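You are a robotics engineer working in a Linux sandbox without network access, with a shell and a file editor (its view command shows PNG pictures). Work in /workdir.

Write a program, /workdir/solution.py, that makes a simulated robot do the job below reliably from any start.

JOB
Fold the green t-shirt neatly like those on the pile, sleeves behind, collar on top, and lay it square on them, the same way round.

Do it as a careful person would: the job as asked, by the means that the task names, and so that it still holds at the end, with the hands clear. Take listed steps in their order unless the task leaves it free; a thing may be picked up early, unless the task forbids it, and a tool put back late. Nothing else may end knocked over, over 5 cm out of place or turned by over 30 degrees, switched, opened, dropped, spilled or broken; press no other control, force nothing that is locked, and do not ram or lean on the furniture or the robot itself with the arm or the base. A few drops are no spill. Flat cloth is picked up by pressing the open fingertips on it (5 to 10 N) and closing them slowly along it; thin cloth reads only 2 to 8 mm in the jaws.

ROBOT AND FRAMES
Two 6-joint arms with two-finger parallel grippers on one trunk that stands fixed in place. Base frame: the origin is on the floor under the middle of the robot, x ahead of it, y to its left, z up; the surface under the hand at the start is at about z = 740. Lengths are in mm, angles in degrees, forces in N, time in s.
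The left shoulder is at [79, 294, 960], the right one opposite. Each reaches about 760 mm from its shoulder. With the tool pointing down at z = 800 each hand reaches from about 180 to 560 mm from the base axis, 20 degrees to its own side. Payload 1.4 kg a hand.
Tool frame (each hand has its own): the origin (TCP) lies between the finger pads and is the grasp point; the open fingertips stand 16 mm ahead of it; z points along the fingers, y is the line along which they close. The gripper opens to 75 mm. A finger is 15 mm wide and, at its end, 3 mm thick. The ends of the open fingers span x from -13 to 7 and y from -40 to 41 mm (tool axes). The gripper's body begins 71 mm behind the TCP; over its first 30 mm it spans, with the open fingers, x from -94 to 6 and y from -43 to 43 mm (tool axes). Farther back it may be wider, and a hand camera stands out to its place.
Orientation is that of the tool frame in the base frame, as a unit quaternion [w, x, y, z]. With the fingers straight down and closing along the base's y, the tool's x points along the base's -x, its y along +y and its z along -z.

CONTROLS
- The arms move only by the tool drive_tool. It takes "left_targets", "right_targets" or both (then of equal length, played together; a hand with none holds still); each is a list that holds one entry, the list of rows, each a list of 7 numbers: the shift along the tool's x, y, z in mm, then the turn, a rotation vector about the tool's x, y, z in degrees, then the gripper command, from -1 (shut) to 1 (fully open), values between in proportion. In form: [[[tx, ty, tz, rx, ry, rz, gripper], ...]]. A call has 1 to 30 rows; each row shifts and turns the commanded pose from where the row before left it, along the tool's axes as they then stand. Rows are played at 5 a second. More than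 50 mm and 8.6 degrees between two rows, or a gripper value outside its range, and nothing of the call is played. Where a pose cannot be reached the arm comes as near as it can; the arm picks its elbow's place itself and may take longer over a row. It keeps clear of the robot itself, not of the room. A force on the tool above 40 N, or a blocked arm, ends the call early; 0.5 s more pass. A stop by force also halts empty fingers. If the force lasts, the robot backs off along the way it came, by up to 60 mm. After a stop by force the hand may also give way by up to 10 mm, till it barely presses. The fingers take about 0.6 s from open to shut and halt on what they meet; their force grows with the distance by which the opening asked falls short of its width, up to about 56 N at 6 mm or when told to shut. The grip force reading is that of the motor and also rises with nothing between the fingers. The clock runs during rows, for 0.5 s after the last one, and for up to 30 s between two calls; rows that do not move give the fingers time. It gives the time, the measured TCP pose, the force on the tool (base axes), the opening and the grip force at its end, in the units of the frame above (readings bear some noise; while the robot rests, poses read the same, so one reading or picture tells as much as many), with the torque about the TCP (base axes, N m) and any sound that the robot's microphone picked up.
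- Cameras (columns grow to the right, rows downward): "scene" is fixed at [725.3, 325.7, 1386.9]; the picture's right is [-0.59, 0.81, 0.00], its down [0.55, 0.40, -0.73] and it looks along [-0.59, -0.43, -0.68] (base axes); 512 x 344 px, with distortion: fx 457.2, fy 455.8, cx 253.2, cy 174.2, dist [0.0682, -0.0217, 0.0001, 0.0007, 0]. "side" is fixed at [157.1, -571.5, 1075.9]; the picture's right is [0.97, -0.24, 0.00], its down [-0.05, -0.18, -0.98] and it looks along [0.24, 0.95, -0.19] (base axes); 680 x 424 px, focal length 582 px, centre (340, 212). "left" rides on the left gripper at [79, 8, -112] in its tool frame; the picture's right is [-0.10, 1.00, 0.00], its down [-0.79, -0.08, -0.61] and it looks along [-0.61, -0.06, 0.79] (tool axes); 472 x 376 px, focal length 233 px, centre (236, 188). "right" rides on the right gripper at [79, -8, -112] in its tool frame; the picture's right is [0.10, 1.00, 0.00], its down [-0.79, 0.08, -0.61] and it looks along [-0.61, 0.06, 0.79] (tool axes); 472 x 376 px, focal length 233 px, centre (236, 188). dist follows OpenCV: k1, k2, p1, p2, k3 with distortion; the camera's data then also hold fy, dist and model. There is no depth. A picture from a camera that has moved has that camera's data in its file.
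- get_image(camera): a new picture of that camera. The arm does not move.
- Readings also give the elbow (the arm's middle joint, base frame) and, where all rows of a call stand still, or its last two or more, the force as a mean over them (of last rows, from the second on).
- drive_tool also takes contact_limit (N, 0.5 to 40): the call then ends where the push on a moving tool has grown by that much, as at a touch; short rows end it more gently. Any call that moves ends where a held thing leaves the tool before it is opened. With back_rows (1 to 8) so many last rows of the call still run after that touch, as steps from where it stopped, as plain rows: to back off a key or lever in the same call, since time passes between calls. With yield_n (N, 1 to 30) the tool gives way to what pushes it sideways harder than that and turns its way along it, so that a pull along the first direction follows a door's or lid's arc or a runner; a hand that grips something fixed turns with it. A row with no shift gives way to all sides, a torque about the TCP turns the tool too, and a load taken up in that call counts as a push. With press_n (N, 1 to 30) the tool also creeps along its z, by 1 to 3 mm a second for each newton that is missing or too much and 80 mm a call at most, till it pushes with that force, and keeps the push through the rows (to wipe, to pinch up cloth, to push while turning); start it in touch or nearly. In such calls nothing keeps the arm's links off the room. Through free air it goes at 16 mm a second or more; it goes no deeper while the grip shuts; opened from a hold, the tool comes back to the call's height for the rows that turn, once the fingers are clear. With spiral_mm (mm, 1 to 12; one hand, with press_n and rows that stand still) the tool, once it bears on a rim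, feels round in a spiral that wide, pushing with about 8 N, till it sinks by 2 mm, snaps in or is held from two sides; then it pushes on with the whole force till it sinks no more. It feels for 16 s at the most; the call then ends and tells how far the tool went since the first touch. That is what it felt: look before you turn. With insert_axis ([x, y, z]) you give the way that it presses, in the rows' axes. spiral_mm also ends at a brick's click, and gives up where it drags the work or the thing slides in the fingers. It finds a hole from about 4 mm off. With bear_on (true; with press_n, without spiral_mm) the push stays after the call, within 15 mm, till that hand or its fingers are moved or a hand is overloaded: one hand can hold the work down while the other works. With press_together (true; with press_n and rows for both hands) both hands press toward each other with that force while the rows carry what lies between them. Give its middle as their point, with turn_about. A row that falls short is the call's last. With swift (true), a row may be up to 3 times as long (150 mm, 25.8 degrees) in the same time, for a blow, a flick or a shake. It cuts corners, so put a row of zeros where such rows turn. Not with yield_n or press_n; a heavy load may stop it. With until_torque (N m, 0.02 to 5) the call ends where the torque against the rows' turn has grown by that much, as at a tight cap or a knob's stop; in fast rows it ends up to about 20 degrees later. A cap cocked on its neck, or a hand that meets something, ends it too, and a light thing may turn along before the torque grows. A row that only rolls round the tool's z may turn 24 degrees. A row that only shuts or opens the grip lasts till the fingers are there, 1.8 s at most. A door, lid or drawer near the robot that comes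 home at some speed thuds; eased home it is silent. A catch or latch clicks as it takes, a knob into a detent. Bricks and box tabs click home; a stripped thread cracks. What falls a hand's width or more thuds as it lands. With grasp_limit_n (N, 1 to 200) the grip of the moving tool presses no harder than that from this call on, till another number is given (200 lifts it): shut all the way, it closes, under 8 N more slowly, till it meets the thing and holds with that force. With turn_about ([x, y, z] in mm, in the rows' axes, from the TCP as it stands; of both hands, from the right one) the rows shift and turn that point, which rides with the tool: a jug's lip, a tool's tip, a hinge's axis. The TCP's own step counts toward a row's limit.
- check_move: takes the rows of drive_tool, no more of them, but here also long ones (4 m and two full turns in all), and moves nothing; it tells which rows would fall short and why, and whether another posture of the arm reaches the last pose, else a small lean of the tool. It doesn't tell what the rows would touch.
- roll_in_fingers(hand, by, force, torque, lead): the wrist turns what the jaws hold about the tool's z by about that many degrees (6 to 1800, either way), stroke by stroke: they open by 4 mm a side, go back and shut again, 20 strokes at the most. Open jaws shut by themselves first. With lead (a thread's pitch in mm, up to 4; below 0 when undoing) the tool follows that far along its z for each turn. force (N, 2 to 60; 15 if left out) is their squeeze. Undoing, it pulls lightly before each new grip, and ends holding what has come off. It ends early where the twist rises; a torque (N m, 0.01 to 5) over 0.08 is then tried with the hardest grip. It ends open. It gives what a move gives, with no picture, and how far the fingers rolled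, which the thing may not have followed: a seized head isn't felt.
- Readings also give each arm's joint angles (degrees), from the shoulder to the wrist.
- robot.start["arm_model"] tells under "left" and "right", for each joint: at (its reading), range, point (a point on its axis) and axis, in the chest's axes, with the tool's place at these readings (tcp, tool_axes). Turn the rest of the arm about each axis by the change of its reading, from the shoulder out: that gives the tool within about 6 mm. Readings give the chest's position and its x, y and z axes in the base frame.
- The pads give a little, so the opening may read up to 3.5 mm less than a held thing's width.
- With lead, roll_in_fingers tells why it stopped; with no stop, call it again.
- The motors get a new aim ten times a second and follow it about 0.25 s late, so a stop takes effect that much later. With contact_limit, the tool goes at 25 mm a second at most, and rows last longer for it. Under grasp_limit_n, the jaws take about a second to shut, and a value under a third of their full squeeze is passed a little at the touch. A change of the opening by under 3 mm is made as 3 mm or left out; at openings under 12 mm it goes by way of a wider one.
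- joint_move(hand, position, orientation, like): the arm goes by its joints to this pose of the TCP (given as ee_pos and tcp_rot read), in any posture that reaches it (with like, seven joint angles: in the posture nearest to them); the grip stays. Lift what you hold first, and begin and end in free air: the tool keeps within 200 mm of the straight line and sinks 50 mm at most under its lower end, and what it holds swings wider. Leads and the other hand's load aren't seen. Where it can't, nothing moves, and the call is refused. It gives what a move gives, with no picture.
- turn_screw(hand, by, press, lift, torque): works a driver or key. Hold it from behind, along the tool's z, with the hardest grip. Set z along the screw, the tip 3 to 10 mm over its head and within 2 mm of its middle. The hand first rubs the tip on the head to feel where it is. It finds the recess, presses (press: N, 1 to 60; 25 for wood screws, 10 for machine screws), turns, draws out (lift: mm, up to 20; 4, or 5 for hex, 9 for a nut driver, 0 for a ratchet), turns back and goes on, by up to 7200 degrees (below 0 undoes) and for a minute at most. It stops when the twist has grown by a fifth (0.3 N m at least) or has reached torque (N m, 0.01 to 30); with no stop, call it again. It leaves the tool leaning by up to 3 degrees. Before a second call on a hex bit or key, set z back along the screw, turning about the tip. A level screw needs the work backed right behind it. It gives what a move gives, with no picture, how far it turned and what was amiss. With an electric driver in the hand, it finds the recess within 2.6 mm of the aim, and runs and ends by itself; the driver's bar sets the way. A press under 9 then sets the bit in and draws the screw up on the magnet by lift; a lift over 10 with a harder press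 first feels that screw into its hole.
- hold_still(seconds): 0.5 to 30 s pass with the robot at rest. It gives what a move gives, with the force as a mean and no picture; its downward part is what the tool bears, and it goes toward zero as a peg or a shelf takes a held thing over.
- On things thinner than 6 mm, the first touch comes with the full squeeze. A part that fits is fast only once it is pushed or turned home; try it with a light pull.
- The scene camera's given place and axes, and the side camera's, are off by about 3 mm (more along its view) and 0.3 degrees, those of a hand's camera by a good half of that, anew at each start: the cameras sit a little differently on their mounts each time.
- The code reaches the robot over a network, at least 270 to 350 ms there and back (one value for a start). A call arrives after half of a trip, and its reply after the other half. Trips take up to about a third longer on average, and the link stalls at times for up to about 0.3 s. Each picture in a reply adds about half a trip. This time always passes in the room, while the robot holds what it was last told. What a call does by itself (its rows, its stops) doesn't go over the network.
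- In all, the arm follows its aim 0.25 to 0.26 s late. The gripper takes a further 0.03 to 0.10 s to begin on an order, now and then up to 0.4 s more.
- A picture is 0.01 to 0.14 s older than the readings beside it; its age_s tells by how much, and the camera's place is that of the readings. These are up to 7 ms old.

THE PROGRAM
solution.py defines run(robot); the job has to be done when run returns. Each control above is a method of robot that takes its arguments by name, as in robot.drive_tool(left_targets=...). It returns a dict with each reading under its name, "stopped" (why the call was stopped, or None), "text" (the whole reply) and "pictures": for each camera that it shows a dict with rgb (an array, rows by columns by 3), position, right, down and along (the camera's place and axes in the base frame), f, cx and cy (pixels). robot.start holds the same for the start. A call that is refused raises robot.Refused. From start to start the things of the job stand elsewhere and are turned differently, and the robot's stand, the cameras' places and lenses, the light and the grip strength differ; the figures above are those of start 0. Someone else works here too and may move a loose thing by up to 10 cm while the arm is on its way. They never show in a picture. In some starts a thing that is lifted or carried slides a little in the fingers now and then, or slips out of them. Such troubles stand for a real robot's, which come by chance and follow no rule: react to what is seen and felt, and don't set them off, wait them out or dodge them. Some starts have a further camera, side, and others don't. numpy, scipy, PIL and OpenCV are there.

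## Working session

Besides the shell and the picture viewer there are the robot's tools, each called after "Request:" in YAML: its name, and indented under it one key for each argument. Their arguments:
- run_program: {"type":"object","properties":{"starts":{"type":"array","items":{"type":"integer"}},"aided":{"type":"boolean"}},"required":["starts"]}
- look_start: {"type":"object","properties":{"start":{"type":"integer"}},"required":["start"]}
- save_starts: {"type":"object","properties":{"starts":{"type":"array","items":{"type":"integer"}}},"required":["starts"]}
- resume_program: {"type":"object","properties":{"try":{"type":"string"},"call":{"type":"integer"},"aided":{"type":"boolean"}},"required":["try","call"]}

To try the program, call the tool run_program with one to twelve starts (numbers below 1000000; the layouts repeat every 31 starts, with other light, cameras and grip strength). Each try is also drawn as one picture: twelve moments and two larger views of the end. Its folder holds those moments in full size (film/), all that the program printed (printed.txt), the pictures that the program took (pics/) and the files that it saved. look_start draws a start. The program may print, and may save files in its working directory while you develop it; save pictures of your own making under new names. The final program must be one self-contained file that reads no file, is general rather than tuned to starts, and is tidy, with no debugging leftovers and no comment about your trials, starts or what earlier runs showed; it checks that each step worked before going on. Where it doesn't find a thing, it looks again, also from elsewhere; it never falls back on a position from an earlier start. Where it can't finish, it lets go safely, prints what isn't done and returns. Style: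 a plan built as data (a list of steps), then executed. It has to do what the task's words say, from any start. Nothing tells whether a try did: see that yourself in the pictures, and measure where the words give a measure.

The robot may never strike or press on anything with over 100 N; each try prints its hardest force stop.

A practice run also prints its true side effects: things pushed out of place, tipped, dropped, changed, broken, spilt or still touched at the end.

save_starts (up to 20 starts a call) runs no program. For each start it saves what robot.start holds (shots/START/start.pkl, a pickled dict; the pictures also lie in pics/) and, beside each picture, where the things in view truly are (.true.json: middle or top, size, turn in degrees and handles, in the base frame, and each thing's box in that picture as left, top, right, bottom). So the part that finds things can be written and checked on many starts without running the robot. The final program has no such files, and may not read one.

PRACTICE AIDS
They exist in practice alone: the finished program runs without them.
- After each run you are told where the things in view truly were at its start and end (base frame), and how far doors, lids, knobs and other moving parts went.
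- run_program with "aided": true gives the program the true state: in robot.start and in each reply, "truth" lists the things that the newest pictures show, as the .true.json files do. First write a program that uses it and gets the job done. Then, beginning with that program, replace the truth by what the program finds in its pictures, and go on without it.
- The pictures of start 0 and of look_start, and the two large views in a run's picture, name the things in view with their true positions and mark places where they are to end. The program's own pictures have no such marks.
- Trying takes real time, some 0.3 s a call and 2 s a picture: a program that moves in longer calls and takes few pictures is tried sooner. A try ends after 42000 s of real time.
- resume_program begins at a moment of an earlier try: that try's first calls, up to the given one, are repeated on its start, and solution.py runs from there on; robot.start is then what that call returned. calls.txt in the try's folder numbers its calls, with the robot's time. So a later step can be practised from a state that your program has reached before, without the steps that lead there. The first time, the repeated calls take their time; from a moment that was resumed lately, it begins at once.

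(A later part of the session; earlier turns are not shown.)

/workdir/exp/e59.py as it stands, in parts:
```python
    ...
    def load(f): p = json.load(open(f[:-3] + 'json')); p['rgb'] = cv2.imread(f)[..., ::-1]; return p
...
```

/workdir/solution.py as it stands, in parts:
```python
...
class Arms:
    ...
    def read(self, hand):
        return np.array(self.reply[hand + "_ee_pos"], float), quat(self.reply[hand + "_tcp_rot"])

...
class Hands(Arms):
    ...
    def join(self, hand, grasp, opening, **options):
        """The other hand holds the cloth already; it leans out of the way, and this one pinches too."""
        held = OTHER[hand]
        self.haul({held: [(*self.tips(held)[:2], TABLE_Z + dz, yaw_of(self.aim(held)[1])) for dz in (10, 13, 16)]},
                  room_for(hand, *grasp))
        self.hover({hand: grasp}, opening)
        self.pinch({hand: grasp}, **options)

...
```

View /workdir/v/b.png

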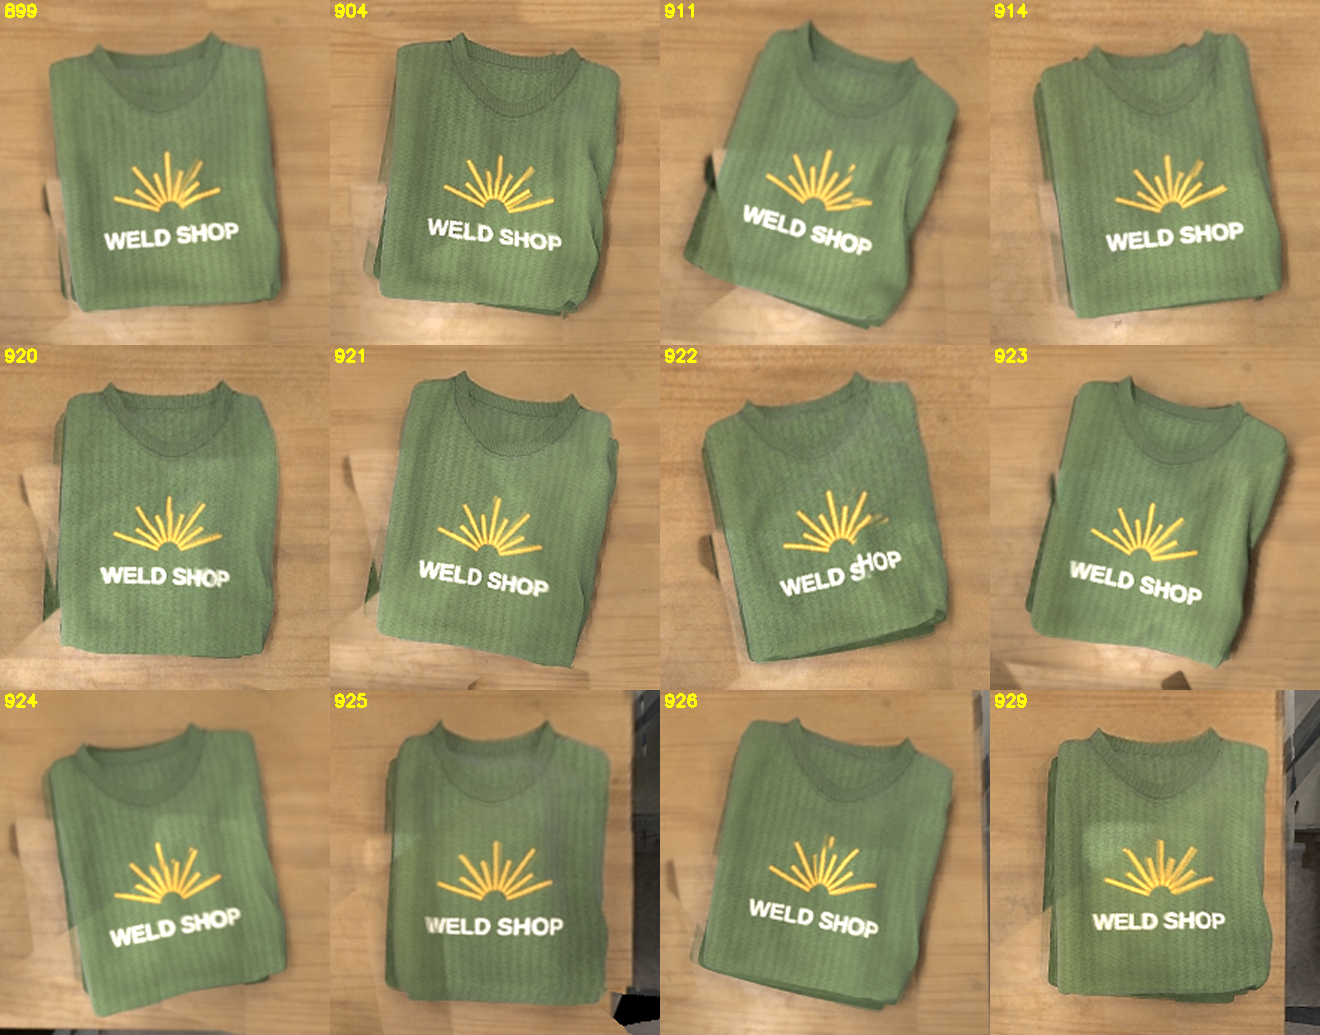

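```bash
cd /workdir
python3 - <<'E'
import re,glob,numpy as np
from scipy import ndimage as ndi
def rot(a): c,s=np.cos(np.radians(a)),np.sin(np.radians(a)); return np.array([[c,-s],[s,c]])
for d in sorted(glob.glob('runs/06[23]_*')):
    L=re.findall(r'(\d+) c(\d+) (\w+) pile \[(\d+), (-?\d+)\] (\S+) L(\d+) W(\d+)',open(d+'/post.txt').read())
    print(d[-3:],'bare widths',[int(m[7]) for m in L if m[2]=='x' and int(m[6])<400],'stack',['%sx%s'%m[6:8] for m in L if m[2]=='stack'][::1][-1],'calls between sweeps',np.diff([int(m[1]) for m in L]).tolist())
    if d[-3:] in('905','925'):
        k=next(i for i,m in enumerate(L) if m[2]=='stack'); m=L[k-1]; o=np.array([int(m[3]),int(m[4])]); h=float(m[5])
        for m in (L[k-1],L[k]):
            c=np.load(d+'/top%02d_%s.npz'%(int(m[0]),m[2]))['cloth']; t=np.arange(90,170.,4); P=o+np.c_[-100+0*t,t]@rot(h).T
            print('    ',m[2].ljust(5),''.join('#' if v>.5 else '.' for v in ndi.map_coordinates(c*1.,[(960-P[:,0])/2,(760-P[:,1])/2],order=1)))
E
cmp solution.py old/final062.py && echo same; awk 'length>120' solution.py; grep -nE "open\(|pickle|imwrite|imread|np\.(load|save)|truth|TODO|print\(" solution.py; python3 -m pyflakes solution.py 2>&1 | head; grep -n "#" solution.py | grep -v -- "-----" | cut -c1-150
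```

```text
902 bare widths [275, 275, 277, 277, 277, 276, 277] stack 357x280 calls between sweeps [25, 24, 23, 31, 21, 32, 27, 24, 39, 31, 27, 27, 27]
903 bare widths [270, 271, 271, 271, 272] stack 349x277 calls between sweeps [24, 31, 21, 32, 27, 24, 39, 27, 27, 27, 27]
905 bare widths [278, 277, 278, 278, 278, 276, 279] stack 353x289 calls between sweeps [24, 32, 21, 34, 27, 24, 39, 28, 27, 27, 27]
     x     ####################
     stack ############........
906 bare widths [272, 272, 272, 272, 272, 272, 275] stack 352x283 calls between sweeps [24, 31, 21, 32, 27, 24, 39, 28, 27, 27]
908 bare widths [274, 276, 278, 279, 278, 279, 279, 276, 275] stack 354x295 calls between sweeps [25, 24, 23, 32, 21, 32, 27, 24, 39, 31, 27, 27]
909 bare widths [277, 276, 276, 277, 276, 277, 275] stack 349x292 calls between sweeps [24, 31, 21, 31, 27, 24, 39, 28, 27, 27, 27]
910 bare widths [279, 279, 279, 279, 277] stack 354x298 calls between sweeps [24, 31, 21, 32, 27, 63, 28, 27, 27, 27]
913 bare widths [276, 274, 276, 275, 275, 276, 275] stack 349x290 calls between sweeps [25, 24, 23, 31, 21, 32, 27, 24, 39, 30, 27, 27]
915 bare widths [277, 277, 277, 277, 275, 277] stack 348x280 calls between sweeps [24, 31, 21, 31, 27, 24, 39, 28, 27, 27, 27]
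916 bare widths [276, 278, 281, 281, 281, 281, 277, 274] stack 355x287 calls between sweeps [25, 24, 23, 31, 21, 32, 27, 24, 41, 26, 27, 27, 27]
917 bare widths [276, 276, 276, 275, 274] stack 361x290 calls between sweeps [24, 31, 21, 32, 27, 24, 39, 27, 27, 27, 27]
918 bare widths [275, 275, 275, 275, 274, 276, 276] stack 361x284 calls between sweeps [25, 24, 23, 31, 21, 32, 27, 24, 39, 31, 27]
899 bare widths [276, 276, 276, 276, 276, 278, 276] stack 351x282 calls between sweeps [24, 31, 21, 32, 27, 24, 39, 28, 27, 27]
904 bare widths [279, 279, 279, 279, 278, 280, 277] stack 352x296 calls between sweeps [24, 31, 21, 32, 27, 24, 38, 28, 27, 27]
911 bare widths [275, 274, 277, 278, 278, 275, 273] stack 356x280 calls between sweeps [25, 24, 23, 31, 21, 31, 27, 24, 39, 27, 27, 27]
914 bare widths [276, 277, 276, 276, 277, 278, 278] stack 355x288 calls between sweeps [24, 31, 21, 31, 27, 24, 39, 30, 27, 27]
920 bare widths [273, 276, 277, 277, 277, 277, 277, 275, 275] stack 358x288 calls between sweeps [25, 24, 23, 31, 21, 32, 27, 24, 39, 27, 27, 27]
921 bare widths [273, 274, 275, 274, 275, 275, 275] stack 354x285 calls between sweeps [25, 24, 23, 31, 21, 31, 27, 24, 39, 31, 27, 27, 27]
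922 bare widths [273, 276, 280, 280, 280, 277, 271] stack 350x282 calls between sweeps [25, 24, 23, 31, 21, 32, 27, 24, 39, 28, 27, 27]
923 bare widths [279, 280, 278, 277, 275] stack 345x281 calls between sweeps [24, 31, 21, 31, 27, 24, 39, 28, 27]
924 bare widths [274, 275, 275, 274, 274, 277, 275] stack 346x279 calls between sweeps [24, 31, 21, 32, 27, 24, 39, 28, 27, 27]
925 bare widths [281, 281, 281, 282, 281, 278, 278] stack 368x287 calls between sweeps [24, 31, 21, 32, 27, 24, 39, 28, 27, 27, 27, 27]
     x     ####################
     stack #############.......
926 bare widths [273, 273, 273, 274, 274] stack 355x286 calls between sweeps [24, 31, 21, 31, 27, 24, 39, 28, 27, 27]
929 bare widths [276, 277, 277, 275, 276] stack 353x290 calls between sweeps [24, 31, 21, 32, 27, 24, 40, 28, 27, 27, 27]
same
664:def footprint(corners):
777:        around = footprint(self.outline(30)) & ~footprint(self.outline(10))
778:        return cloth[footprint(self.outline(-10))].mean() > .96 and cloth[around].mean() < .3
793:            blob = patches(cloth & footprint(frame.box(a * TopView.CELL + 50, b * TopView.CELL + 14)))[0]
1162:            cloth = cloth & ~footprint(self.half.blob.rim)
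1171:        found = patches(top.cloth & ~footprint(self.pile.outline(16)))
1211:        changed &= now.seen & before.seen & footprint(Frame(xy, 0).box(340, 340))
1213:            changed &= ~footprint(self.pile.outline(70))
1262:            sign = self.top(self.pile_z).print_on(footprint(pile.outline()))
1521:            print("Not done: %s (%s)." % ("; ".join(step[0] for step in steps[k:]), trouble))
1530:        print("The shirt is folded and lies on the pile.")
python3.13: No module named pyflakes
24:TIP = 16.                        # the fingertips stand this far ahead of the TCP
26:STAND = (170., 800., 430.)       # the robot's own stand: front, underside, half width
149:# Outline of the open left gripper in its own camera, as slopes of the rays; the right one is its mirror image.
167:        woody = warmth > max(np.percentile(warmth, 92) - .2, .15)       # under any colour cast, the wood is the warmest
246:    # near, far, right and left edge and turn of the table; per arm six joints and the camera's mount; scene camera
400:# Outer points of the gripper's body and camera (tool axes), and the leans that a carrying hand may take.
405:GIVES = np.array([0, 12, -12, 25, -25, 45, -45, 80, -80])       # by which its yaw may give way
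406:ARMS_APART = 156.           # the least distance between the two arms' middle lines
597:# A flat t-shirt, from the middle of its lettering: to the side seams, to the hem, up and aside to the collar's peaks.
804:FULL_REACH = 668.           # from a shoulder, for a hand that may lean as it likes
805:NEAREST_X = 240.            # a hand keeps this far ahead of the trunk
806:HELD_GAP = 1.2              # the jaws read more than this on cloth
990:PINCH_REACH = 635.          # as far from its shoulder as a hand pinches well
991:CREASE = -87.               # the cross fold runs this far from the lettering
992:SIDE = 133.                 # the side folds run this far from the shirt's middle
993:SHOULDER = 190.             # there, this far above the lettering, the hem lies under the shoulder
994:TRAIL = 350.                # a dragged heap swings round a point this far behind the fingers
995:TUG = 90.                   # dragged this far, the sleeve that is bunched at its tip opens out
996:GYRATION = 120.             # the radius at which a sliding pile bears on the table
997:VEER = 6.                   # the giving fingers drag a pushed pile toward its collar by this angle
998:PUSH_Z = TABLE_Z + 4.5      # this low, the fingertips meet the pile's lowest shirt below its rounded edge
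999:# Ways to set the fingers against the pile's left edge, clear of the shirt on top: the hand; its yaw, lean and
1000:# the lean's direction against the pile's heading; its opening. Shut fingers may lean sideways and so reach farther.
1128:INSET = 33.                 # the hands hold the cross fold this far inside its ends
1129:# The way of the hands over the pile as they trail the left flap onto it and then fold the shirt over the flap:
1130:# the rear hand's place to the left of the pile's middle, its height over the top, and the skew of the hands' line.
1237:        # The soft arm trails its aim, in place and in turn.
1421:        # The shirt lands the shorter, the farther the arms reach and the more they laid its cross fold off their aim.
1424:        lead = np.clip(17 + .8 * pile.heading, 4, 18)       # the hanging flap lags behind the hands by this much
1427:            line = min(pile.heading - skew, -10 - skew if skew > 10 else 90)        # high up, the arms need more room
1479:# Each step: what it is for, how it is done, and how it is checked.
1491:# Each of these lists is begun even when the one before has broken off.
```

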